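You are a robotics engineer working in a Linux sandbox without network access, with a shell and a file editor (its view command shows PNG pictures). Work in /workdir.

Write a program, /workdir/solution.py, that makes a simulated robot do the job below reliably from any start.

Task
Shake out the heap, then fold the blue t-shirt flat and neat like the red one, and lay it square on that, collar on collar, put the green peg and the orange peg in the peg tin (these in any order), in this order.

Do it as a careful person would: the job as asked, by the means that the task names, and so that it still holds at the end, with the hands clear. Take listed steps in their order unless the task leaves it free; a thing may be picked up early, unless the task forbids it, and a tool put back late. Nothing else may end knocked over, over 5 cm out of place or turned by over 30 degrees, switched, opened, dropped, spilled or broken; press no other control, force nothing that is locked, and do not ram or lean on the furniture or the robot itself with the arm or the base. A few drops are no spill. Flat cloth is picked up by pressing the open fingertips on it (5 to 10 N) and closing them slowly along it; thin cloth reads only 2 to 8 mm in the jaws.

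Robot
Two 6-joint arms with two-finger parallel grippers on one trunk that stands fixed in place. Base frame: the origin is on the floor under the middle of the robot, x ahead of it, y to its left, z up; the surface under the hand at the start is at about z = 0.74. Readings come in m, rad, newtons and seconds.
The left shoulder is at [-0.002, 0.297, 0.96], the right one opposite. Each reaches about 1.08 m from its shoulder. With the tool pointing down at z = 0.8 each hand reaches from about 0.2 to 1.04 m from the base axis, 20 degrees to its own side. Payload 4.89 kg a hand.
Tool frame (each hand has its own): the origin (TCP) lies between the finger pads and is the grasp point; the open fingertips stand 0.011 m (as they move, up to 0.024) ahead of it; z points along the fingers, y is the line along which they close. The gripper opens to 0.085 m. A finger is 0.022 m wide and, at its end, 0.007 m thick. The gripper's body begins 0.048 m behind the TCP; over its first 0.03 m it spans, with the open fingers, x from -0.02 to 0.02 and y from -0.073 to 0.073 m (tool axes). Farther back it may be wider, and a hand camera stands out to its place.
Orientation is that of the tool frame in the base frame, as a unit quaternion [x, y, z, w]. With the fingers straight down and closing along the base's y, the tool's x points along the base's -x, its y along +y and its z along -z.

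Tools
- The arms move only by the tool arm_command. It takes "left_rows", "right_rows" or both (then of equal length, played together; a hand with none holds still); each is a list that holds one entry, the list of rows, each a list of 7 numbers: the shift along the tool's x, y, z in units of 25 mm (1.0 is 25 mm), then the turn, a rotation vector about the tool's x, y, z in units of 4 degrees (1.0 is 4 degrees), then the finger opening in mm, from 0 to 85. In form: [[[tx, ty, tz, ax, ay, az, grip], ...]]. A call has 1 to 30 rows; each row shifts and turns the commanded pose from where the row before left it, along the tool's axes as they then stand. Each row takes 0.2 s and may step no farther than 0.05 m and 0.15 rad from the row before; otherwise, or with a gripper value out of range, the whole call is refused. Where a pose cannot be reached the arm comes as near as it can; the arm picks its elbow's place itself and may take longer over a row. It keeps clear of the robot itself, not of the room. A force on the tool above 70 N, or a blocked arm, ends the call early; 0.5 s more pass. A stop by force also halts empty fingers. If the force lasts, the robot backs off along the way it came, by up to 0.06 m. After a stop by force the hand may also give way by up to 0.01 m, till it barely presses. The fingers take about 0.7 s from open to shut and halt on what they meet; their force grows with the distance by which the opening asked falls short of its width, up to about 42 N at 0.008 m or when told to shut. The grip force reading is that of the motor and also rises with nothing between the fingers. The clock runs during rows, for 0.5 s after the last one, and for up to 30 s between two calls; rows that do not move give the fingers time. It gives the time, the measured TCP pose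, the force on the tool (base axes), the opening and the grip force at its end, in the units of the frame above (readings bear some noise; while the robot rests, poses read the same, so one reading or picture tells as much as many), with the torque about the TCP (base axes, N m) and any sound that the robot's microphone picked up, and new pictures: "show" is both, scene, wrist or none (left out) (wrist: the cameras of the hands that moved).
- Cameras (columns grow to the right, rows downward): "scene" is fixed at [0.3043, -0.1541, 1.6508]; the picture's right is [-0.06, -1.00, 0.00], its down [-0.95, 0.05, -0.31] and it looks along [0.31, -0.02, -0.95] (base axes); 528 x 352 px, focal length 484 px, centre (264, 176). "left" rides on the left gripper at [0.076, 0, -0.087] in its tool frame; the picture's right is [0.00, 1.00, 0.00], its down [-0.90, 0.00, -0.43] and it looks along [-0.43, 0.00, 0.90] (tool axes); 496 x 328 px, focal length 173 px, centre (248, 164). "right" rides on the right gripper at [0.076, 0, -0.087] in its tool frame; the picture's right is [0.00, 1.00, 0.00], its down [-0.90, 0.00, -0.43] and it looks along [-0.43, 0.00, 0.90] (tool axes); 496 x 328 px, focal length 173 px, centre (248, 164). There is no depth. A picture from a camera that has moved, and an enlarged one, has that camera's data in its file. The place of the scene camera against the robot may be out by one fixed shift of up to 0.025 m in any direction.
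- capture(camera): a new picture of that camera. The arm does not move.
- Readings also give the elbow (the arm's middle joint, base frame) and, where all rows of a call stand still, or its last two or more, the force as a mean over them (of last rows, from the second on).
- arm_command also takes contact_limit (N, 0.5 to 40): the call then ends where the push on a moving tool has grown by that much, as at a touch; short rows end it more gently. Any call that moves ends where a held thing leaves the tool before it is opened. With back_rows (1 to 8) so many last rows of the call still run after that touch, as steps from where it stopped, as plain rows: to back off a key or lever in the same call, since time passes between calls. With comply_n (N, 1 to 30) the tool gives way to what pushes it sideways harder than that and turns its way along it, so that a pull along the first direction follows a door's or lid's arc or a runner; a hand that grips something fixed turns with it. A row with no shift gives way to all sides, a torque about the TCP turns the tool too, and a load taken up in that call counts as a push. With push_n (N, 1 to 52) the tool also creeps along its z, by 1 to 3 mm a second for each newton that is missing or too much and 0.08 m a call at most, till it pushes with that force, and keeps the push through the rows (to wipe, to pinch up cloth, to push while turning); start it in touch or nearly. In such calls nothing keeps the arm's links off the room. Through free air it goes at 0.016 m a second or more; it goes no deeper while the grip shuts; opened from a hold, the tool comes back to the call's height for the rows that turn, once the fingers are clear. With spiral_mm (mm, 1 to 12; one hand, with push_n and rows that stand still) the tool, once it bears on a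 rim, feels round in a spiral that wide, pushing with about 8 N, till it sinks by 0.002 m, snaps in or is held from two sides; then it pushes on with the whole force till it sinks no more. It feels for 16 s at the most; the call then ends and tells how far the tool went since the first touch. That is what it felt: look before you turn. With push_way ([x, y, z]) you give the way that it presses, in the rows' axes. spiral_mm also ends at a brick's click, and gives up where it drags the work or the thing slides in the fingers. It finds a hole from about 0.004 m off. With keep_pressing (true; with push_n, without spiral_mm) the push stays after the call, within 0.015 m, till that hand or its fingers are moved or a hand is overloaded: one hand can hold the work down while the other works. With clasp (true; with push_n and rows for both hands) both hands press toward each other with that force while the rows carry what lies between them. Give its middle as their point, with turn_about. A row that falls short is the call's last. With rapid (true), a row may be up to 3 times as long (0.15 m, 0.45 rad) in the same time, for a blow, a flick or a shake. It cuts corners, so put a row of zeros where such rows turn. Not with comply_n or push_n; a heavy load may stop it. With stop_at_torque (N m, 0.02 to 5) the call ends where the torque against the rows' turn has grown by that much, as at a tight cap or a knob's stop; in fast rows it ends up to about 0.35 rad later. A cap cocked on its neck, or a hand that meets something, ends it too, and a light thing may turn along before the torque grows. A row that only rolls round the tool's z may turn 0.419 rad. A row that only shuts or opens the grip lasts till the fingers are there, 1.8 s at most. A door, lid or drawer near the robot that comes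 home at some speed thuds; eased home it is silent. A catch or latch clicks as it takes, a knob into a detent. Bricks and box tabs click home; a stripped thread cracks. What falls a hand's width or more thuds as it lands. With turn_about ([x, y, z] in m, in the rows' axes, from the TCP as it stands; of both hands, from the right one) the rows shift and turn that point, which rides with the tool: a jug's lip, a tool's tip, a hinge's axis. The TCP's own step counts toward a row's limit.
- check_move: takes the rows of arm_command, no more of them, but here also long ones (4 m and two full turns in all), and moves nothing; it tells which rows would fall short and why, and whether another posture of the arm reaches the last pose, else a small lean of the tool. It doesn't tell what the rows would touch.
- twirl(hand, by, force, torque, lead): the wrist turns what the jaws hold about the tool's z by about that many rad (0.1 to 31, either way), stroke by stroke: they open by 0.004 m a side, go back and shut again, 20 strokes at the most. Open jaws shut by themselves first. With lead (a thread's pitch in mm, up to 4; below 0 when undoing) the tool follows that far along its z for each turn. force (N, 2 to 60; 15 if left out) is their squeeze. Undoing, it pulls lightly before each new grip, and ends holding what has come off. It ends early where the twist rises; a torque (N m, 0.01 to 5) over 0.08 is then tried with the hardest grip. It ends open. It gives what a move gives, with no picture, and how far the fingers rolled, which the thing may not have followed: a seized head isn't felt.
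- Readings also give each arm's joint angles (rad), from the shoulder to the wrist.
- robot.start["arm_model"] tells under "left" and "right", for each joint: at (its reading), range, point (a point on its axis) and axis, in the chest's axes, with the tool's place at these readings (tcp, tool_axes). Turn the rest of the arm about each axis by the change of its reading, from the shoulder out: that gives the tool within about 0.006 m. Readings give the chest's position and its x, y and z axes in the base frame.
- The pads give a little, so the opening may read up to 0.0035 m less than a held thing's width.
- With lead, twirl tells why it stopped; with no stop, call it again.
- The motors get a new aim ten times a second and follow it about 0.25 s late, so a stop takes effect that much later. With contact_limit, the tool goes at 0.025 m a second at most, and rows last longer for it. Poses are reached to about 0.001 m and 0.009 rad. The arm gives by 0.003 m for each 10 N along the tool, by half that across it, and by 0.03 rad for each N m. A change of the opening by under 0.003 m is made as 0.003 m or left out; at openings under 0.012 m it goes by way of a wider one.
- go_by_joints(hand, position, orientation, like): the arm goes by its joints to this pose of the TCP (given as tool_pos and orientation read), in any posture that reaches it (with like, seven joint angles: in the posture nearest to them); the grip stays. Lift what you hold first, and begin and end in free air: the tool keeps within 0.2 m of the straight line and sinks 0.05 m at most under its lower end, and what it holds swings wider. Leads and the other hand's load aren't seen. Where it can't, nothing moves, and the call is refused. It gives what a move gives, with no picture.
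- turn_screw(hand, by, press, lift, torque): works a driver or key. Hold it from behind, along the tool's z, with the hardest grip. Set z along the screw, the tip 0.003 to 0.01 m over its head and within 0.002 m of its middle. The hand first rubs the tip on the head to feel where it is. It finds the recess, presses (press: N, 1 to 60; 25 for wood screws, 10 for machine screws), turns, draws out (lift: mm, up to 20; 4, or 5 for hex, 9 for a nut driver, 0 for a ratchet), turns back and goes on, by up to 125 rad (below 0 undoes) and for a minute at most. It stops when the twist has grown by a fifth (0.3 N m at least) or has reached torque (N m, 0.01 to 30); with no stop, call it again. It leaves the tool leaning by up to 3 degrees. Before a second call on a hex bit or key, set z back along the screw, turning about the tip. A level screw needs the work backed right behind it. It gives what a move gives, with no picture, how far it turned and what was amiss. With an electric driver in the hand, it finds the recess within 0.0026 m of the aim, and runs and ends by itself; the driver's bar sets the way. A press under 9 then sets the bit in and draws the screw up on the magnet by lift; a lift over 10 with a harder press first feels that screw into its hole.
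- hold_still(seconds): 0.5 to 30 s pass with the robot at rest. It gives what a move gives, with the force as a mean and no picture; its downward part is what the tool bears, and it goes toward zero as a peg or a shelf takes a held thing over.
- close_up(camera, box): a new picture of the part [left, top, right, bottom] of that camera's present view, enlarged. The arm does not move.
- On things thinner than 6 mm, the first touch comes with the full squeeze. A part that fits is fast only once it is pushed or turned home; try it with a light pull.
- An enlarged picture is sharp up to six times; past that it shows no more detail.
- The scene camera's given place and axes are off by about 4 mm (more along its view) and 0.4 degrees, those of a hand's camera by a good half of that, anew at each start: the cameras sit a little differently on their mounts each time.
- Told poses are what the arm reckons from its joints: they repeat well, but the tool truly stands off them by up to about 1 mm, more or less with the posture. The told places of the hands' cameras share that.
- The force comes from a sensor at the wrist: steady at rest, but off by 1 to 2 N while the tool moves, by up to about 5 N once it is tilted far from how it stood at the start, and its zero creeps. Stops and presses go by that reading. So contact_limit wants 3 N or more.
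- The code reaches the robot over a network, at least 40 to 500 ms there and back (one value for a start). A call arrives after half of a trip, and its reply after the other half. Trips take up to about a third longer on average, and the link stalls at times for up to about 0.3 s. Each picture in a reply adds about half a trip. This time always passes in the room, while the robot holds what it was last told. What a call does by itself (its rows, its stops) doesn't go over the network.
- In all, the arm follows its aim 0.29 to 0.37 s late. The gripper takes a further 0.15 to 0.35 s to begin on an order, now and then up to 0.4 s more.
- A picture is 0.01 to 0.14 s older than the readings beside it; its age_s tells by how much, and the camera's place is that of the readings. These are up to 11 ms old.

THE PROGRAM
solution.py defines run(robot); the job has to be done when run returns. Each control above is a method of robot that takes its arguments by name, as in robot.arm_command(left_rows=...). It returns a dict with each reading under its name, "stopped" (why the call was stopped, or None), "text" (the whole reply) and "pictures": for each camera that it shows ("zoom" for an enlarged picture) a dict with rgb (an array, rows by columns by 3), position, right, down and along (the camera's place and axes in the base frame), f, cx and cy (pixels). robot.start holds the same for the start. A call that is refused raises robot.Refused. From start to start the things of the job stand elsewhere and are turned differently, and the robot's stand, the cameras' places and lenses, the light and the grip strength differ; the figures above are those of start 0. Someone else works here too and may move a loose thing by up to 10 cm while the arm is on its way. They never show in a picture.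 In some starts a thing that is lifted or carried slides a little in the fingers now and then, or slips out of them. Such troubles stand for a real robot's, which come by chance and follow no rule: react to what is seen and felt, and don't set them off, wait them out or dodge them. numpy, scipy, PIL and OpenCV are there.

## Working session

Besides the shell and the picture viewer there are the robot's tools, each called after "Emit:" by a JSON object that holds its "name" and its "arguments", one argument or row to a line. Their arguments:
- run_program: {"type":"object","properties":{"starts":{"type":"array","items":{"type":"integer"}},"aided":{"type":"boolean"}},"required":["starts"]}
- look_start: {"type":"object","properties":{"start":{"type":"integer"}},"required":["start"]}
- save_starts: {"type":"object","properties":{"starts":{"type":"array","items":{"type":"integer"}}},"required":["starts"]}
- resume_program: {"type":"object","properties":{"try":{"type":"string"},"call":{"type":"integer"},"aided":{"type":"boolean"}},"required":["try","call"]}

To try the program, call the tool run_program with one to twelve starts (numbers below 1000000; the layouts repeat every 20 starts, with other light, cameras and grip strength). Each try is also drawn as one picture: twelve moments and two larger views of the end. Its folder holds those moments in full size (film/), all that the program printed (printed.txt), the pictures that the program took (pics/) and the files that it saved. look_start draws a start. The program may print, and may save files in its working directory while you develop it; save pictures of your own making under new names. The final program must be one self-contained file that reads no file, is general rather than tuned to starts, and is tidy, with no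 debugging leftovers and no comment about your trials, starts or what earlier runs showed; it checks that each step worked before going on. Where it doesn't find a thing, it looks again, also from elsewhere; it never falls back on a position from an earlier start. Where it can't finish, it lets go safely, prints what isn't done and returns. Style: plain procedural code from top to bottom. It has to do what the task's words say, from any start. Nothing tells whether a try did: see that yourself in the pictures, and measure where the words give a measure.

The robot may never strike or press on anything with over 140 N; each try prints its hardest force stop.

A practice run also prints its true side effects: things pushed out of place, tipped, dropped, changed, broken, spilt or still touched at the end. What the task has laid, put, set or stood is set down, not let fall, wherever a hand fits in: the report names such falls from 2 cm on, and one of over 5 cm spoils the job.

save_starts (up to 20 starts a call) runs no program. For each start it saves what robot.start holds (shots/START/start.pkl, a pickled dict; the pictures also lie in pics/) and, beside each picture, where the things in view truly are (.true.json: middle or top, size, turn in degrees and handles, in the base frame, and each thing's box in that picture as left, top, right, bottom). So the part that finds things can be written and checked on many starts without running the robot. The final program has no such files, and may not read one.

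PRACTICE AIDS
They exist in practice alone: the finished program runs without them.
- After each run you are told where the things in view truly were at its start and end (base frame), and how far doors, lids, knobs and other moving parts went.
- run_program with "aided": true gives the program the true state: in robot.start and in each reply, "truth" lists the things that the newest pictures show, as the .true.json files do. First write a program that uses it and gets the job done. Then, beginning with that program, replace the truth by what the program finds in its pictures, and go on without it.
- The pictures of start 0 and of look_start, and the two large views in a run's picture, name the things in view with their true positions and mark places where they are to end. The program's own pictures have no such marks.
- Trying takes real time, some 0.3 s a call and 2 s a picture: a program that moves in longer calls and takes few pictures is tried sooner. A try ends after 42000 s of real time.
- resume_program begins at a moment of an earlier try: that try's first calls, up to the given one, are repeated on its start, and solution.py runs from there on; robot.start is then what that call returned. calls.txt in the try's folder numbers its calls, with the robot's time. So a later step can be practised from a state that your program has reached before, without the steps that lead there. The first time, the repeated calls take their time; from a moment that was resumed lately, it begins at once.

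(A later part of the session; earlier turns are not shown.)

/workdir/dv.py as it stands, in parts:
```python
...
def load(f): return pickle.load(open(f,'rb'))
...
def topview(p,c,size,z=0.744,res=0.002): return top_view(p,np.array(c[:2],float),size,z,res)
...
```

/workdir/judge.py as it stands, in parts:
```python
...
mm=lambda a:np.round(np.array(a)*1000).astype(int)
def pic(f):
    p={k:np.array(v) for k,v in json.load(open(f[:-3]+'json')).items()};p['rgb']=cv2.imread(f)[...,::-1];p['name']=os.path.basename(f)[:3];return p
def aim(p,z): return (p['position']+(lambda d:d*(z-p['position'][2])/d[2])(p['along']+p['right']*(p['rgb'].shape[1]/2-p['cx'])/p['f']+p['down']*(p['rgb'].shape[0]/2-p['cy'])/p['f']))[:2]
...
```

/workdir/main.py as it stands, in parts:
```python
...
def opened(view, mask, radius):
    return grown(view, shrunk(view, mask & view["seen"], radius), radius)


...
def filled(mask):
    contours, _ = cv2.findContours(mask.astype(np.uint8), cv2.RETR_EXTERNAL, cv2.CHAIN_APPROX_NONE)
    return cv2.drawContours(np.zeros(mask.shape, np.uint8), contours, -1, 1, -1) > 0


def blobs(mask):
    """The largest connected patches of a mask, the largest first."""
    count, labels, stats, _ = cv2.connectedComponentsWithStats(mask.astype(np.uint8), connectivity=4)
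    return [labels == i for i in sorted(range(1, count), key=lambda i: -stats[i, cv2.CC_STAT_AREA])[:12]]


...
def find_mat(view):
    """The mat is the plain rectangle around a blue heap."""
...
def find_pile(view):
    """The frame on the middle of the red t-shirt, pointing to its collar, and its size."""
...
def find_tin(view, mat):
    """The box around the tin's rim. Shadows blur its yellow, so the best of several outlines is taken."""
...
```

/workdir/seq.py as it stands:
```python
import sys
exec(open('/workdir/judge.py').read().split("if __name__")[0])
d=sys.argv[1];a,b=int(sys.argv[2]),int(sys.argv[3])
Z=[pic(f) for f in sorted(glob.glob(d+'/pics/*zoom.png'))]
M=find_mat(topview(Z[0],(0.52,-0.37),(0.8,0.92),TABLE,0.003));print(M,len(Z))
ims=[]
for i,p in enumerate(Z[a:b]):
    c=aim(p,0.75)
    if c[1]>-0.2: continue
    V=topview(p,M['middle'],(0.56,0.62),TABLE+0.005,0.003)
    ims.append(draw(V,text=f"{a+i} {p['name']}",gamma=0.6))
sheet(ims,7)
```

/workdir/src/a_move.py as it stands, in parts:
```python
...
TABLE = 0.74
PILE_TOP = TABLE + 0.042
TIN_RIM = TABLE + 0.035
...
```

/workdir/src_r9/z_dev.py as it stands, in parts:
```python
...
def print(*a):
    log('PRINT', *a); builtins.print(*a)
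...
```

View /workdir/v/a.png

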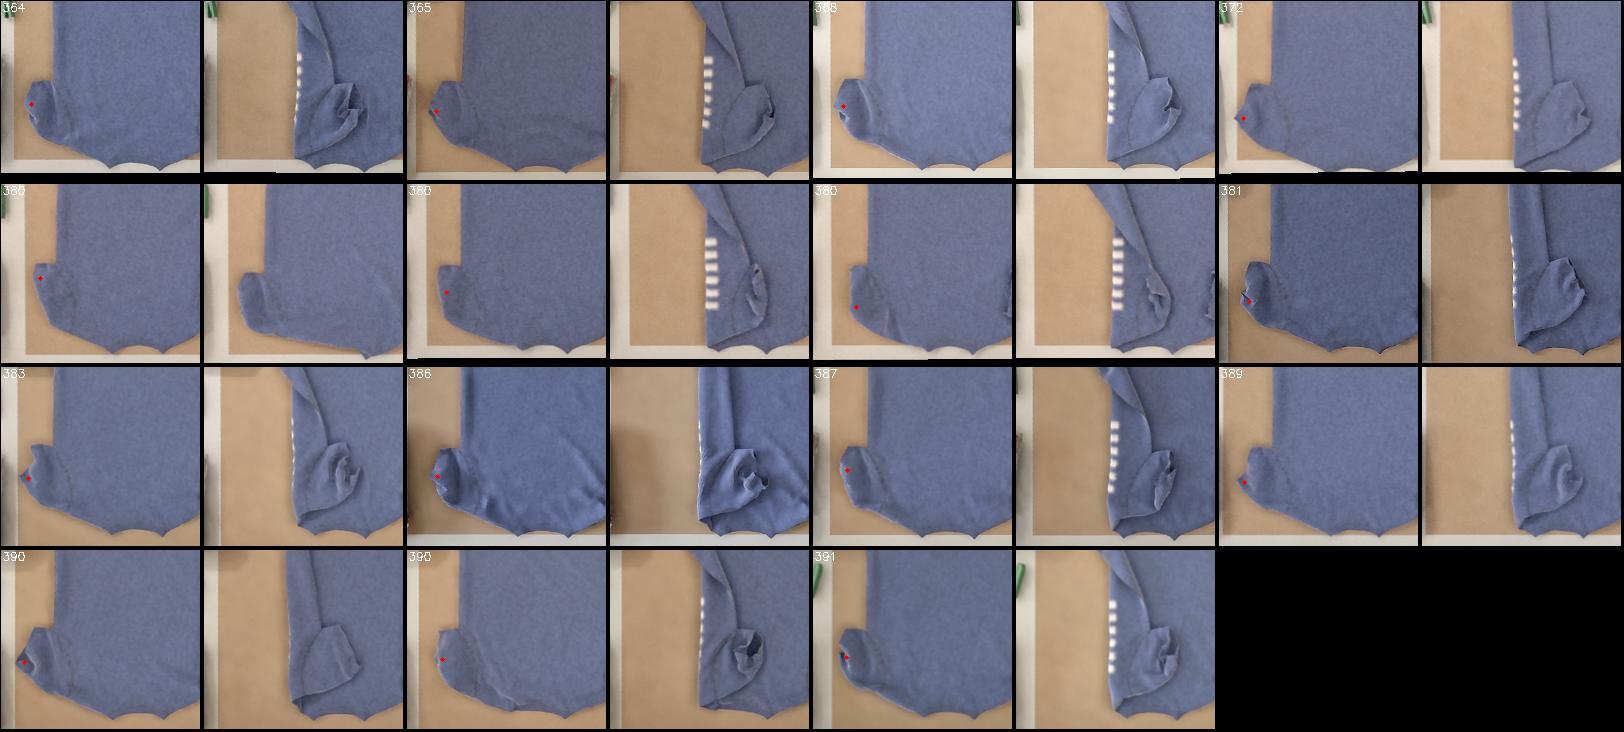

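```bash
cd /workdir; cat > cal.py <<'E'
import sys
exec(open('/workdir/judge.py').read().split("if __name__")[0])
for d in sys.argv[1:]:
    Z=[pic(f) for f in sorted(glob.glob(d+'/pics/*zoom.png'))]
    M=find_mat(topview(Z[0],(0.52,-0.37),(0.8,0.92),TABLE,0.003))
    ms=[]
    for p in Z[2:5]:
        V=topview(p,M['middle'],(0.54,0.62),TABLE,0.002)
        mk=filled(blobs(opened(V,(abs(V['warm']-M['warm'])<0.22)&(abs(V['red']-M['red'])<0.1),0.008))[0])
        x=np.where(mk,V['xy'][...,0],np.nan)[:,mk.sum(0)>0.6*mk.sum(0).max()];y=np.where(mk,V['xy'][...,1],np.nan)[mk.sum(1)>0.6*mk.sum(1).max()]
        ms.append([np.median(np.nanmin(x,0)),np.median(np.nanmin(y,1)),np.median(np.nanmax(x,0)),np.median(np.nanmax(y,1))]);break
    p=Z[1];pile=find_pile(topview(p,aim(p,0.78),(0.36,0.4),PILE_TOP-0.007,0.0015))
    tin=None
    for p in Z[-8:]:
        if abs(p['position'][2]-(TIN_RIM+0.28))<0.01: tin=tin or find_tin(topview(p,aim(p,TIN_RIM),(0.26,0.36),TIN_RIM,0.001),M)
    w=json.load(open(d+'/pics/001_right.json'))
    print(d[-3:],'mat',mm(M['low']),mm(M['high']),mm(M['high']-M['low']),'2nd',mm(ms[0]),'pile',mm(pile['frame'][0]),mm([pile['length'],pile['width']]),'tin',tin and (mm(tin['middle']),mm([tin['length'],tin['width']])),'f',round(w['f'],1))
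E
python3 cal.py runs/021_* runs/022_*; ls shots | head -50 | tr '\n' ' '; ls shots/0/pics; python3 - <<'E'
import json,glob
for f in glob.glob('/workdir/shots/0/pics/*scene*.true.json'):
    for o in json.load(open(f)) if isinstance(json.load(open(f)),list) else json.load(open(f)).get('things',[]):
        print(o)
E
```

```text
364 mat [ 340 -649] [832 -97] [492 552] 2nd [ 340 -649  832  -97] pile [459  11] [214 171] tin (array([652,  86]), array([101,  61])) f 173.1
365 mat [ 292 -652] [ 784 -100] [492 552] 2nd [ 292 -652  784 -100] pile [405   0] [212 170] tin (array([604,  83]), array([100,  61])) f 173.1
368 mat [ 292 -706] [ 790 -148] [498 558] 2nd [ 291 -709  791 -147] pile [422 -22] [218 173] tin (array([607,  33]), array([102,  61])) f 173.1
372 mat [ 340 -649] [ 832 -100] [492 549] 2nd [ 338 -651  832  -96] pile [453  38] [215 172] tin (array([654,  86]), array([102,  63])) f 173.1
380 mat [ 355 -697] [ 838 -151] [483 546] 2nd [ 355 -698  840 -152] pile [461  -5] [209 169] tin (array([660,  35]), array([100,  60])) f 173.1
381 mat [ 238 -604] [736 -46] [498 558] 2nd [ 239 -607  739  -49] pile [347  56] [217 176] tin (array([552, 135]), array([100,  61])) f 173.1
383 mat [ 241 -598] [736 -43] [495 555] 2nd [ 240 -598  738  -42] pile [362  69] [214 173] tin (array([554, 138]), array([102,  61])) f 173.1
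386 mat [ 295 -598] [784 -46] [489 552] 2nd [ 294 -598  786  -76] pile [408  38] [213 172] tin (array([606, 136]), array([100,  61])) f 173.1
387 mat [ 295 -649] [ 787 -100] [492 549] 2nd [ 295 -651  789  -98] pile [413  18] [212 171] tin (array([609,  84]), array([100,  60])) f 173.1
389 mat [ 295 -697] [ 784 -148] [489 549] 2nd [ 294 -699  786 -149] pile [415 -54] [214 171] tin (array([606,  34]), array([101,  62])) f 173.1
390 mat [ 238 -550] [736   8] [498 558] 2nd [ 237 -551  735    7] pile [347 119] [217 175] tin (array([552, 187]), array([104,  63])) f 173.1
391 mat [ 244 -601] [736 -49] [492 552] 2nd [ 242 -603  736  -47] pile [357  83] [213 170] tin (array([555, 135]), array([101,  61])) f 173.1
0 1 10 11 110 12 13 130 14 15 150 16 17 170 18 19 190 2 210 23 3 30 4 43 5 50 6 7 70 8 9 90 000_left.json
000_left.png
000_left.true.json
000_right.json
000_right.png
000_right.true.json
000_scene.json
000_scene.png
000_scene.true.json
{'name': 'blue t-shirt', 'centre': [0.577, -0.431, 0.773], 'corners': [[0.494, -0.347, 0.75], [0.561, -0.527, 0.748], [0.666, -0.485, 0.755], [0.599, -0.33, 0.742]], 'top_z': 0.85, 'own_corners': [[0.649, -0.424, 0.741], [0.59, -0.436, 0.741], [0.524, -0.335, 0.741], [0.621, -0.512, 0.741]], 'lies_open': 0.19, 'neck': [0.504, -0.427, 0.742], 'box': [341, 134, 443, 224]}
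{'name': 'green peg', 'centre': [0.656, -0.099, 0.748], 'size': [0.072, 0.016, 0.016], 'yaw': -2.0, 'tilt': 0, 'foot_top_z': [0.74, 0.756], 'box': [221, 135, 229, 171]}
{'name': 'peg tin', 'top': [0.655, 0.035, 0.744], 'size': [0.094, 0.054], 'yaw': -90.0}
{'name': 'orange peg', 'centre': [0.691, -0.059, 0.748], 'size': [0.072, 0.016, 0.016], 'yaw': 5.0, 'tilt': 0, 'foot_top_z': [0.74, 0.756], 'box': [200, 121, 211, 156]}
{'name': 'folded red t-shirt', 'centre': [0.456, -0.006, 0.771], 'size': [0.189, 0.229, 0.021], 'yaw': -89.0, 'tilt': 0, 'foot_top_z': [0.761, 0.782], 'box': [128, 194, 227, 316]}
{'name': 'peg tin', 'centre': [0.655, 0.035, 0.757], 'size': [0.1, 0.06, 0.035], 'yaw': -90.0, 'tilt': 0, 'foot_top_z': [0.74, 0.775], 'box': [130, 137, 184, 173]}
{'name': 'folded cream t-shirt', 'centre': [0.466, -0.002, 0.75], 'size': [0.189, 0.229, 0.021], 'yaw': -91.0, 'tilt': 0, 'foot_top_z': [0.738, 0.762], 'box': [128, 197, 168, 310]}
{'name': 'blue rag', 'centre': [0.717, 0.242, 0.841], 'corners': [[0.611, 0.328, 0.841], [0.633, 0.132, 0.841], [0.83, 0.153, 0.841], [0.808, 0.349, 0.841]], 'top_z': 0.843, 'own_corners': [[0.83, 0.153, 0.841], [0.808, 0.349, 0.841], [0.611, 0.328, 0.841], [0.633, 0.132, 0.841]], 'lies_open': 1.0, 'box': [21, 124, 86, 169]}
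{'name': 'spice mill leaflet', 'centre': [0.47, 0.325, 0.84], 'size': [0.37, 0.264, 0.001], 'yaw': -90.0, 'tilt': 0, 'foot_top_z': [0.84, 0.841], 'box': [0, 171, 88, 328]}
{'name': 'wicker basket', 'centre': [0.86, -0.04, 0.77], 'size': [0.26, 0.2, 0.06], 'yaw': -90.0, 'tilt': 0, 'foot_top_z': [0.74, 0.8], 'box': [124, 8, 258, 110]}
{'name': 'bean jug', 'centre': [0.904, 0.228, 0.896], 'size': [0.109, 0.08, 0.111], 'yaw': -70.0, 'tilt': 0, 'foot_top_z': [0.84, 0.951]}
{'name': 'filter lid', 'centre': [0.62, -0.813, 0.855], 'size': [0.05, 0.05, 0.025], 'yaw': -90.0, 'tilt': 0, 'foot_top_z': [0.843, 0.868]}
```

```bash
cd /workdir; ls -d runs/*0 | tr '\n' ' '; for d in $(ls -d runs/*_start*[02468]0); do echo == $d; grep -i -E "bundle|mat" $d/printed.txt | head -4 | cut -c1-260; done; cat runs/022_start380/pics/001_right.json; cat runs/022_start380/pics/002_zoom.json
```

```text
runs/002_start0 runs/003_start10 runs/006_start10 runs/006_start110 runs/006_start130 runs/006_start150 runs/006_start170 runs/006_start190 runs/006_start210 runs/006_start30 runs/006_start50 runs/006_start70 runs/006_start90 runs/007_start0 runs/008_start220 runs/009_start240 runs/010_start270 runs/011_start290 runs/012_start300 runs/012_start310 runs/022_start380 runs/022_start390 == runs/008_start220
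== runs/009_start240
== runs/012_start300
== runs/022_start380
{"position": [0.5218, -0.3705, 1.3087], "right": [-0.002, 1.0, -0.0034], "down": [0.9644, 0.0028, 0.2647], "along": [0.2647, -0.0028, -0.9643], "f": 173.1, "cx": 248.0, "cy": 164.0, "age_s": 0.099}{"position": [0.5218, -0.3706, 1.3088], "right": [-0.002, 1.0, -0.003], "down": [0.9644, 0.0028, 0.2647], "along": [0.2647, -0.0024, -0.9643], "f": 207.9, "cx": 246.2, "cy": 197.0, "age_s": 0.091}
```

```bash
cd /workdir; cat > cal2.py <<'E'
import sys
exec(open('/workdir/judge.py').read().split("if __name__")[0])
for d in sys.argv[1:]:
    Z=[pic(f) for f in sorted(glob.glob(d+'/pics/*zoom.png'))]
    M=find_mat(topview(Z[0],(0.52,-0.37),(0.8,0.92),TABLE,0.003))
    p=Z[2];V=topview(p,M['middle'],(0.56,0.64),TABLE,0.0005)
    mk=filled(blobs(opened(V,(abs(V['warm']-M['warm'])<0.22)&(abs(V['red']-M['red'])<0.1),0.003))[0])
    P=V['xy'][mk]-M['middle']
    near=[np.median([P[abs(P[:,1]-y-e)<0.0003,0].min() for e in np.arange(-0.01,0.011,0.004)]) for y in np.arange(-0.25,0.251,0.0625)]
    right=[np.median([P[abs(P[:,0]-x-e)<0.0003,1].min() for e in np.arange(-0.01,0.011,0.004)]) for x in np.arange(-0.22,0.221,0.055)]
    left=[np.median([P[abs(P[:,0]-x-e)<0.0003,1].max() for e in np.arange(-0.01,0.011,0.004)]) for x in np.arange(-0.22,0.221,0.055)]
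    print(d[-3:],'near',np.round((near+M['middle'][0])*1000,1),'width',np.round((np.array(left)-right)*1000,1))
E
python3 cal2.py runs/021_* runs/022_*
```

```text
364 near [339.  339.3 339.  339.3 339.  339.3 339.5 339.5 339.5] width [555.  555.2 555.  554.8 554.  551.5 553.5 523.8 484.5]
365 near [291.5 291.5 291.5 291.5 291.5 291.  291.  291.  291. ] width [554.  552.8 553.8 553.5 553.  552.5 551.5 519.2 522.2]
368 near [290.5 290.5 290.5 290.5 290.5 290.5 290.5 290.  290. ] width [562.  561.8 562.  562.  562.  561.5 561.5 557.5 499.2]
372 near [337.8 337.5 337.5 337.5 337.5 337.5 337.5 337.5 337.5] width [556.  556.  555.8 555.2 555.  554.5 508.8 516.5 516.3]
380 near [353.  353.  353.  353.  352.5 353.  353.  352.5 352.5] width [545.5 546.  546.5 547.  546.5 546.5 547.  548.8 594. ]
381 near [237.5 237.5 238.  237.5 237.5 237.5 237.5 237.5 237. ] width [558.  554.5 559.2 561.8 561.5 561.8 561.5 509.3 493.5]
383 near [241.5 241.  241.  240.5 240.5 240.  239.5 239.  239. ] width [558.5 558.8 558.  558.5 557.5 557.2 557.2 558.  597.8]
386 near [292.5 292.5 292.5 293.  293.  293.  293.  293.  414.5] width [523.2 514.5 484.  519.5 554.5 554.5 554.2 554.  408. ]
387 near [294.8 294.5 294.5 294.5 294.5 294.5 294.5 294.5 294. ] width [555.  555.2 555.5 555.5 554.5 554.  553.5 595.5 596.5]
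389 near [292.8 292.5 292.5 292.5 292.5 292.5 292.5 292.5 293. ] width [554.5 541.  548.3 555.5 553.8 553.  553.  554.3 498.5]
390 near [237.  236.8 236.5 236.5 236.5 236.5 236.  236.  236. ] width [560.5 560.5 560.  560.5 560.  559.5 560.  600.5 600.5]
391 near [240.5 240.  240.5 241.5 241.2 241.5 241.5 242.  242. ] width [556.5 556.5 556.  556.  555.  555.  555.  564.8 598.2]
```

```bash
cd /workdir; python3 judge.py runs/021_* runs/022_* | cut -c1-170; for n in 006 007 008 009 010 011 012 013 014 015 016 017 021 022; do f=$(ls -d runs/${n}_* | head -1); echo $n $(ls -d runs/${n}_* | wc -l) $(stat -c '%y' $f/solution.py | cut -c6-19) dir $(stat -c '%z' $f/calls.txt | cut -c6-19) maxsim $(for d in runs/${n}_*; do tail -1 $d/calls.txt | cut -d' ' -f2; done | sort -n | tail -1); done; for d in runs/021_* runs/022_*; do echo $d $(stat -c '%z' $d/calls.txt | cut -c6-19); done; cat mall.sh build.sh ed.py
```

```text
364 red [213 170] | beyond red: collar 2 left 12 right 9 | width 175 sticks out 8 turn 1
365 red [211 171] | beyond red: collar 6 left 5 right 14 | width 175 sticks out 8 turn -1
368 red [216 174] | beyond red: collar 4 left 1 right 22 | width 184 sticks out 8 turn -3
372 red [215 172] | beyond red: collar 1 left 8 right 12 | width 179 sticks out 6 turn -1
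380 red [210 169] | beyond red: collar 12 left 12 right 11 | width 180 sticks out 5 turn -2
381 red [216 176] | beyond red: collar 2 left 11 right 11 | width 184 sticks out 8 turn 0
383 red [214 174] | beyond red: collar 2 left 14 right 16 | width 191 sticks out 7 turn 0
386 red [214 171] | beyond red: collar 1 left 8 right 27 | width 186 sticks out 11 turn -4
387 red [213 171] | beyond red: collar 6 left 0 right 17 | width 175 sticks out 6 turn -2
389 red [213 171] | beyond red: collar 10 left 6 right 9 | width 177 sticks out 4 turn -1
390 red [218 173] | beyond red: collar -5 left 3 right 10 | width 174 sticks out 7 turn -2
391 red [213 170] | beyond red: collar 3 left 3 right 14 | width 172 sticks out 8 turn -2
006 12 12-28 21:40:03 dir 12-29 01:20:59 maxsim 158.3
007 1 12-29 01:43:40 dir 12-29 01:45:21 maxsim 22.3
008 6 12-29 01:49:58 dir 12-29 01:53:55 maxsim 53.6
009 12 12-29 02:05:21 dir 12-29 04:22:01 maxsim 277.7
010 12 12-29 05:01:00 dir 12-29 06:16:23 maxsim 405.3
011 12 12-29 08:38:34 dir 12-29 12:29:47 maxsim 709.3
012 12 12-29 13:34:26 dir 12-29 15:34:33 maxsim 501.7
013 4 12-29 17:20:00 dir 12-29 19:07:39 maxsim 593.8
014 4 12-29 20:27:30 dir 12-29 22:06:32 maxsim 720.2
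015 1 12-30 01:01:39 dir 12-30 02:13:39 maxsim 220.7
016 1 12-30 02:21:02 dir 12-30 02:38:16 maxsim 151.6
017 1 12-30 02:39:01 dir 12-30 02:48:24 maxsim 150.8
021 4 12-30 03:32:52 dir 12-30 05:23:31 maxsim 360.6
022 8 12-30 05:45:28 dir 12-30 17:14:56 maxsim 1999.4
runs/021_start364 12-30 05:23:31
runs/021_start365 12-30 05:15:19
runs/021_start368 12-30 05:17:56
runs/021_start372 12-30 04:56:12
runs/022_start380 12-30 17:14:56
runs/022_start381 12-30 07:26:03
runs/022_start383 12-30 07:42:32
runs/022_start386 12-30 07:27:03
runs/022_start387 12-30 07:33:56
runs/022_start389 12-30 07:29:52
runs/022_start390 12-30 11:44:59
runs/022_start391 12-30 07:37:01
# mall.sh "layouts" "variants"
for v in $2; do (for k in $1; do echo "-- v$v $(VARIANT=$v python3 mock.py $k 2>&1 | cut -c1-170 | tail -8)"; done) > /tmp/m$v.txt & [ $(jobs -r | wc -l) -ge 2 ] && wait -n; done; wait
for v in $2; do cat /tmp/m$v.txt; done
cat src/a_move.py src/b_see.py src/c_cloth.py src/d_job.py > main.py
cat main.py src/z_dev.py src/y_round.py > solution.py
import re
def sub(path,a,b):
    s=open(path).read();assert s.count(a)==1,(path,a[:50],s.count(a));open(path,'w').write(s.replace(a,b))
def func(path,name,new):
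    s=open(path).read();m=re.search(rf'^def {name}\(.*?(?=^def |^# -----|\Z)',s,re.S|re.M);assert m,name
    tail='' if m.end()==len(s) else '\n\n'
    open(path,'w').write(s[:m.start()]+(new.strip('\n')+'\n'+tail if new else '')+s[m.end():])
A,B,C,Dj='src/a_move.py','src/b_see.py','src/c_cloth.py','src/d_job.py'
```

```bash
cd /workdir; python3 seq.py runs/022_start380 44 75; cat mock.py | head -150
```

```text
{'low': array([ 0.355, -0.697]), 'high': array([ 0.838, -0.151]), 'middle': array([ 0.597, -0.424]), 'warm': np.float32(0.810776), 'red': np.float32(0.36948586)} 80
"""kinematic stand-in for the robot: checks rows, reach, joint limits, rough clearances"""
import os,numpy as np,pickle,json,copy
from scipy.spatial.transform import Rotation as Rot
class Arm:
    def __init__(s,m):
        k=[0,1,3,4,5,6];s.k=k
        s.q0=np.array(m['at'])[k];s.P=np.array(m['point'])[k]+[0,0,0.96];s.A=np.array(m['axis'])[k];s.A/=np.linalg.norm(s.A,axis=1)[:,None]
        s.rng=np.array(m['range'])[k];s.tcp=np.array(m['tcp'])+[0,0,0.96];s.R0=Rot.from_matrix(np.array(m['tool_axes']).T).as_matrix();s.q=s.q0.copy()
    def fk(s,q):
        R=np.eye(3);t=np.zeros(3);Ps=[];As=[]
        for i in range(6):
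            Ps.append(R@s.P[i]+t);As.append(R@s.A[i])
            a=s.A[i];th=q[i]-s.q0[i];K=np.array([[0,-a[2],a[1]],[a[2],0,-a[0]],[-a[1],a[0],0]])
            Q=np.eye(3)+np.sin(th)*K+(1-np.cos(th))*K@K
            t=t+R@(s.P[i]-Q@s.P[i]);R=R@Q
        return R@s.tcp+t,R@s.R0,np.array(Ps),np.array(As)
    def ik(s,p,R,q=None,it=40):
        q=(s.q if q is None else q).copy();R=R.as_matrix()
        for _ in range(it):
            t,Q,Ps,As=s.fk(q)
            e=np.r_[p-t,0.3*Rot.from_matrix(R@Q.T).as_rotvec()]
            if np.linalg.norm(e)<1e-5:break
            J=np.r_[np.cross(As,t-Ps).T,0.3*As.T]
            d=J.T@np.linalg.solve(J@J.T+2e-4*np.eye(6),e);d*=min(1,0.3/max(1e-9,abs(d).max()))
            q=np.clip(q+d,s.rng[:,0],s.rng[:,1])
        return q,np.linalg.norm(e)
def segdist(a,b,c,d):
    t=np.linspace(0,1,12)[:,None];A=a+(b-a)*t;B=c+(d-c)*t
    return np.linalg.norm(A[:,None]-B[None],axis=2).min()
class Mock:
    class Refused(Exception):pass
    def __init__(s,k=0,start=None,verbose=True):
        s.start=start or pickle.load(open(f'/workdir/shots/{k}/start.pkl','rb'))
        s.truth=[o for c in('scene','left','right') for o in json.load(open(f'/workdir/shots/{k}/pics/000_{c}.true.json'))['things'] if 'centre' in o]
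        s.start['truth']=s.truth
        s.arm={h:Arm(s.start['arm_model'][h]) for h in('left','right')}
        s.pose={h:(np.array(s.start[h+'_tool_pos']),Rot.from_quat(s.start[h+'_orientation'])) for h in s.arm}
        s.g={h:85. for h in s.arm};s.t=0;s.n=0;s.warn=[];s.verbose=verbose;s.cloth=dict(kind='heap');s.rng=np.random.default_rng(k)
    def w(s,m):
        if (s.n,m[:14]) not in [(a,b[:14]) for a,b in s.warn]:
            s.warn.append((s.n,m))
            if s.verbose and len(s.warn)<=6:print('   !!! call',s.n,'/'.join(s.S.D['stack']),m)
    def reply(s,cams=()):
        r={'stopped':None,'text':'','time_s':s.t,'truth':s.truth,'pictures':{c:s.picture(c) for c in cams}}
        for h in s.arm:
            r[h+'_tool_pos']=list(s.pose[h][0]);r[h+'_orientation']=list(s.pose[h][1].as_quat());r[h+'_ft_force']=[0,0,0];r[h+'_mean force']=[0,0,0];r[h+'_opening']=(15.3 if s.g[h]==13 else max(s.g[h],4))/1000;r[h+'_gripper_force']=40
            r[h+'_joint angles']=list(np.insert(s.arm[h].q,2,0));r[h+'_moment']=[0,0,0]
        return r
    def picture(s,c):
        p=dict(s.start['pictures'][c])
        if c!='scene':
            t,Q=s.pose[c];p.update(position=t+Q.apply([0.076,0,-0.087]),right=Q.apply([0,1,0]),down=Q.apply([-0.9,0,-0.43]),along=Q.apply([-0.43,0,0.9]))
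        return p
    def T(s,n): return next(o for o in s.truth if o['name']==n)
    def shirt(s):
        S=s.S;f=s.cloth
        if f['kind']=='heap':
            m=np.round((np.array(s.T('peg tin')['centre'][:2])-[0.655,0.035])/0.05)*0.05+[0.585,-0.425];return [m+np.array([[-0.08,0.085],[-0.05,0.11],[0.07,0.05],[0.068,-0.085],[0.04,-0.105],[-0.08,-0.04]])],[]
        F=f['frame'];P=lambda L:np.array([S.from_frame(F,a,b) for a,b in L])
        if f['kind']=='lay':
            return [P([(0.43,0.152),(0.43,-0.152),(0.25,-0.155),(0.17,-0.21),(0.14,-0.19),(0.16,0),(0.14,0.19),(0.17,0.21),(0.25,0.155)])],[P([(0.14,0.05),(0.26,0.05),(0.26,-0.05),(0.14,-0.05)])]*f['up']
        if f['kind']=='half':return [P([(0,0.088),(0.23,0.088),(0.23,-0.088),(0,-0.088)])],[]
        L=[]
        for side in(1,-1):
            w=0.088 if (side,'s') in f else 0.152;h=0.088 if (side,'h') in f else 0.152
            K=[(0,0.04*side),(0.02,w*side)]+([] if (side,'s') in f else [(0.107,f.get((side,'tip'),0.19)*side),(0.17,0.152*side)])+[(0.43,h*side)]
            L+=K[::side]
        return [P(L)],[]
    def render(s,V):
        import cv2
        S=s.S;xy=V['xy'];im=np.zeros(xy.shape[:2]+(3,),np.uint8);im[:]=(150,150,150)
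        def poly(P,c):cv2.fillPoly(im,[np.round((xy[0,0]-P)/V['cell']*16)[:,::-1].astype(np.int32)],c,shift=4)
        def box(c,h,l,w,col):poly(np.array([S.from_frame((np.array(c[:2]),h),a*l/2,b*w/2) for a,b in((1,1),(1,-1),(-1,-1),(-1,1))]),col)
        tin=s.T('peg tin');o=np.round((np.array(tin['centre'][:2])-[0.655,0.035])/0.05)*0.05
        box(o+[0.585,-0.425],0,0.5,0.56,(190,140,90))
        r=s.T('folded red t-shirt');box(r['centre'],r['yaw']+90,0.216,0.172,(190,50,55))
        box(tin['centre'],tin['yaw'],0.1,0.06,(200,180,40))
        for n,c in(('green peg',(40,150,60)),('orange peg',(230,110,50))):
            q=s.T(n);box(q['centre'],q['yaw'],0.072,0.016,c)
        B,W=s.shirt()
        for P in B:poly(P,(60,90,190))
        for P in W:poly(P,(220,220,215))
        rgb=im.astype(np.float32);red,green,blue=np.log(rgb+4).transpose(2,0,1)
        V.update(rgb=rgb,warm=red-blue,red=red-green,yellow=green-blue);return V
    def after(s,name,a,k,r):
        S=s.S;c=s.cloth;mid=(S.place_of('left')+S.place_of('right'))[:2]/2
        o=s.T('blue t-shirt');sg=int(np.sign(o['own_corners'][2][1]-o['centre'][1]))
        if name=='shake_out':s.cloth=dict(kind='lay',up=int(sg>0 and not S.OPT['relay']),frame=(mid-0.175*S.unit(r),r+s.rng.uniform(-5,5)))
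        if name=='hang_by_hem':
            if r==90:s.cloth=dict(kind='lay',up=0,frame=(mid-0.415*S.unit(90),90+s.rng.uniform(-4,4)))
            else:s.cloth=dict(kind='flat',frame=(a[4],s.rng.uniform(-2,2)))
        if name=='hang_by_shoulders':s.cloth={'kind':'flat','frame':(a[2],s.rng.uniform(-2,2)),(1,'tip'):0.23,(-1,'tip'):0.23}
        if name=='fold_sleeve':c[a[2],'s']=1
        if name=='fold_hem_corner':c[a[2],'h']=1
        if name=='fold_in_half':s.cloth=dict(kind='half',frame=(S.from_frame(r,-0.11,0),r[1]))
        if name=='let_go' and S.OPT['test'] in('bundle','carryslip','back'):s.cloth=dict(kind='heap')
        if name=='carry':s.cloth=dict(kind='half',frame=a[2])
        if name=='lift_peg_into':s.T('green peg' if a[2]<0 else 'orange peg').update(centre=list(S.place_of('right')),yaw=s.T('peg tin')['yaw'])
        return r
    def links(s,h):
        t,Q,P,A=s.arm[h].fk(s.arm[h].q)
        fl=t-0.142*Q[:,2]
        return [(P[1],P[2],0.06),(P[2],P[3],0.05),(P[3],P[4],0.055),(P[4],P[5],0.055),(P[5],t-0.06*Q[:,2],0.045),(t-0.06*Q[:,2],t+0.01*Q[:,2],0.02),(t+Q@[0.076,0,-0.087],t+Q@[0.076,0,-0.11],0.022),(t+Q@[0,-0.045,-0.06],t+Q@[0,0.045,-0.06],0.022)]
    def check(s):
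        L,R=s.links('left'),s.links('right')
        d=min(segdist(a,b,c,e)-r1-r2 for a,b,r1 in L[1:] for c,e,r2 in R[1:])
        d=min(d,min(segdist(a,b,c,e)-r1-r2 for K,J in((L,R),(R,L)) for a,b,r1 in K[1:] for c,e,r2 in J[:1]))
        if d<float(os.environ.get('NEAR',0.027)):s.w(f'arms near each other {d:.3f} {min((round(segdist(a,b,c,e)-r1-r2,3),i,j) for i,(a,b,r1) in enumerate(L) for j,(c,e,r2) in enumerate(R))[1:]} l{s.pose["left"][0].round(3)} r{s.pose["right"][0].round(3)}')
        for h in s.arm:
            t,Q,P,A=s.arm[h].fk(s.arm[h].q);w=t-0.265*Q[:,2]
            if np.linalg.norm(w[:2]-P[0][:2])<0.275 and t[2]<1.0:s.w(f'{h} meets own base {t.round(3)}')
        tin=np.array(next(o for o in s.truth if o['name']=='peg tin' and 'centre' in o)['centre']);o=np.round((tin[:2]-[0.655,0.035])/0.05)*0.05
        for h,K in(('left',L),('right',R)):
            for j,(a,b,r) in enumerate(K):
                for p in a+(b-a)*np.linspace(0,1,8)[:,None]:
                    x,y=p[:2]-o;z=p[2]-r
                    if j!=5 and x>0.3 and z<0.742:s.w(f'{h} link{j} table {z:.3f}')
                    cl=np.hypot(max(0,0.113-y),max(0,p[2]-0.84))-r
                    if x>0.25 and cl<s.__dict__.get('side',(9,))[0]:s.side=(round(cl,3),h,j,p.round(3),'/'.join(s.S.D['stack']))
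                    if x>0.25 and cl<0.004:s.w(f'{h} link{j} side table {p}')
                    if -0.66-r<y<-0.22+r and z<1.01 and x+r>0.847+max(0,p[2]-r-0.74)*0.72:s.w(f'{h} link{j} leaflet {p}')
                    if y-r<-0.77 and x>0.5-r and z<0.88:s.w(f'{h} link{j} tray {p}')
                    if x+r>0.72 and -0.19-r<y<0.12+r and z<0.8 and j not in(4,5):s.w(f'{h} link{j} basket {p}')
    def arm_command(s,left_rows=None,right_rows=None,show='none',rapid=False,**kw):
        s.n+=1
        rows={h:r[0] for h,r in(('left',left_rows),('right',right_rows)) if r is not None}
        json.dumps([rows,kw])
        n={len(r) for r in rows.values()};assert len(n)==1;n=n.pop();assert 1<=n<=30,n
        f=3 if rapid else 1
        for i in range(n):
            for h,R in rows.items():
                r=np.array(R[i]);t=r[:3]*0.025;a=np.radians(r[3:6]*4)
                assert np.linalg.norm(t)<=0.05*f+1e-9,(h,i,t)
                assert np.linalg.norm(a)<=0.15*f+1e-9 or (np.linalg.norm(a[:2])<1e-9 and np.linalg.norm(t)<1e-9 and abs(a[2])<=0.419),(h,i,a)
                assert 0<=r[6]<=85
                p,Q=s.pose[h];p=p+Q.apply(t);Q=Q*Rot.from_rotvec(a);s.pose[h]=(p,Q);s.g[h]=r[6]
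                q,e=s.arm[h].ik(p,Q)
                if e>0.02:q=s.arm[h].q
                if e>0.001:s.w(f'{h} short of pose {p.round(3)} by {e:.3f} q={q.round(2)}')
                elif abs(q-s.arm[h].q).max()>0.45*f:s.w(f'{h} fast joint {(q-s.arm[h].q).round(2)} q={q.round(2)}')
                elif abs(np.sin(q[4]))<0.2:s.w(f'{h} wrist singular q={q.round(2)}')
                s.arm[h].q=q
            if i%2==0 or i==n-1:s.check()
        s.t+=0.2*n+0.8
        return s.reply({'both':['scene',*rows],'scene':['scene'],'wrist':list(rows)}.get(show,[]))
    def capture(s,camera): s.n+=1;s.t+=0.3;return s.reply([camera])
    def close_up(s,camera,box):
        s.n+=1;s.t+=0.3;r=s.reply([camera]);r['pictures']={'zoom':r['pictures'][camera]};return r
    def hold_still(s,seconds): s.n+=1;s.t+=seconds+0.3;return s.reply()
if __name__=='__main__':
```

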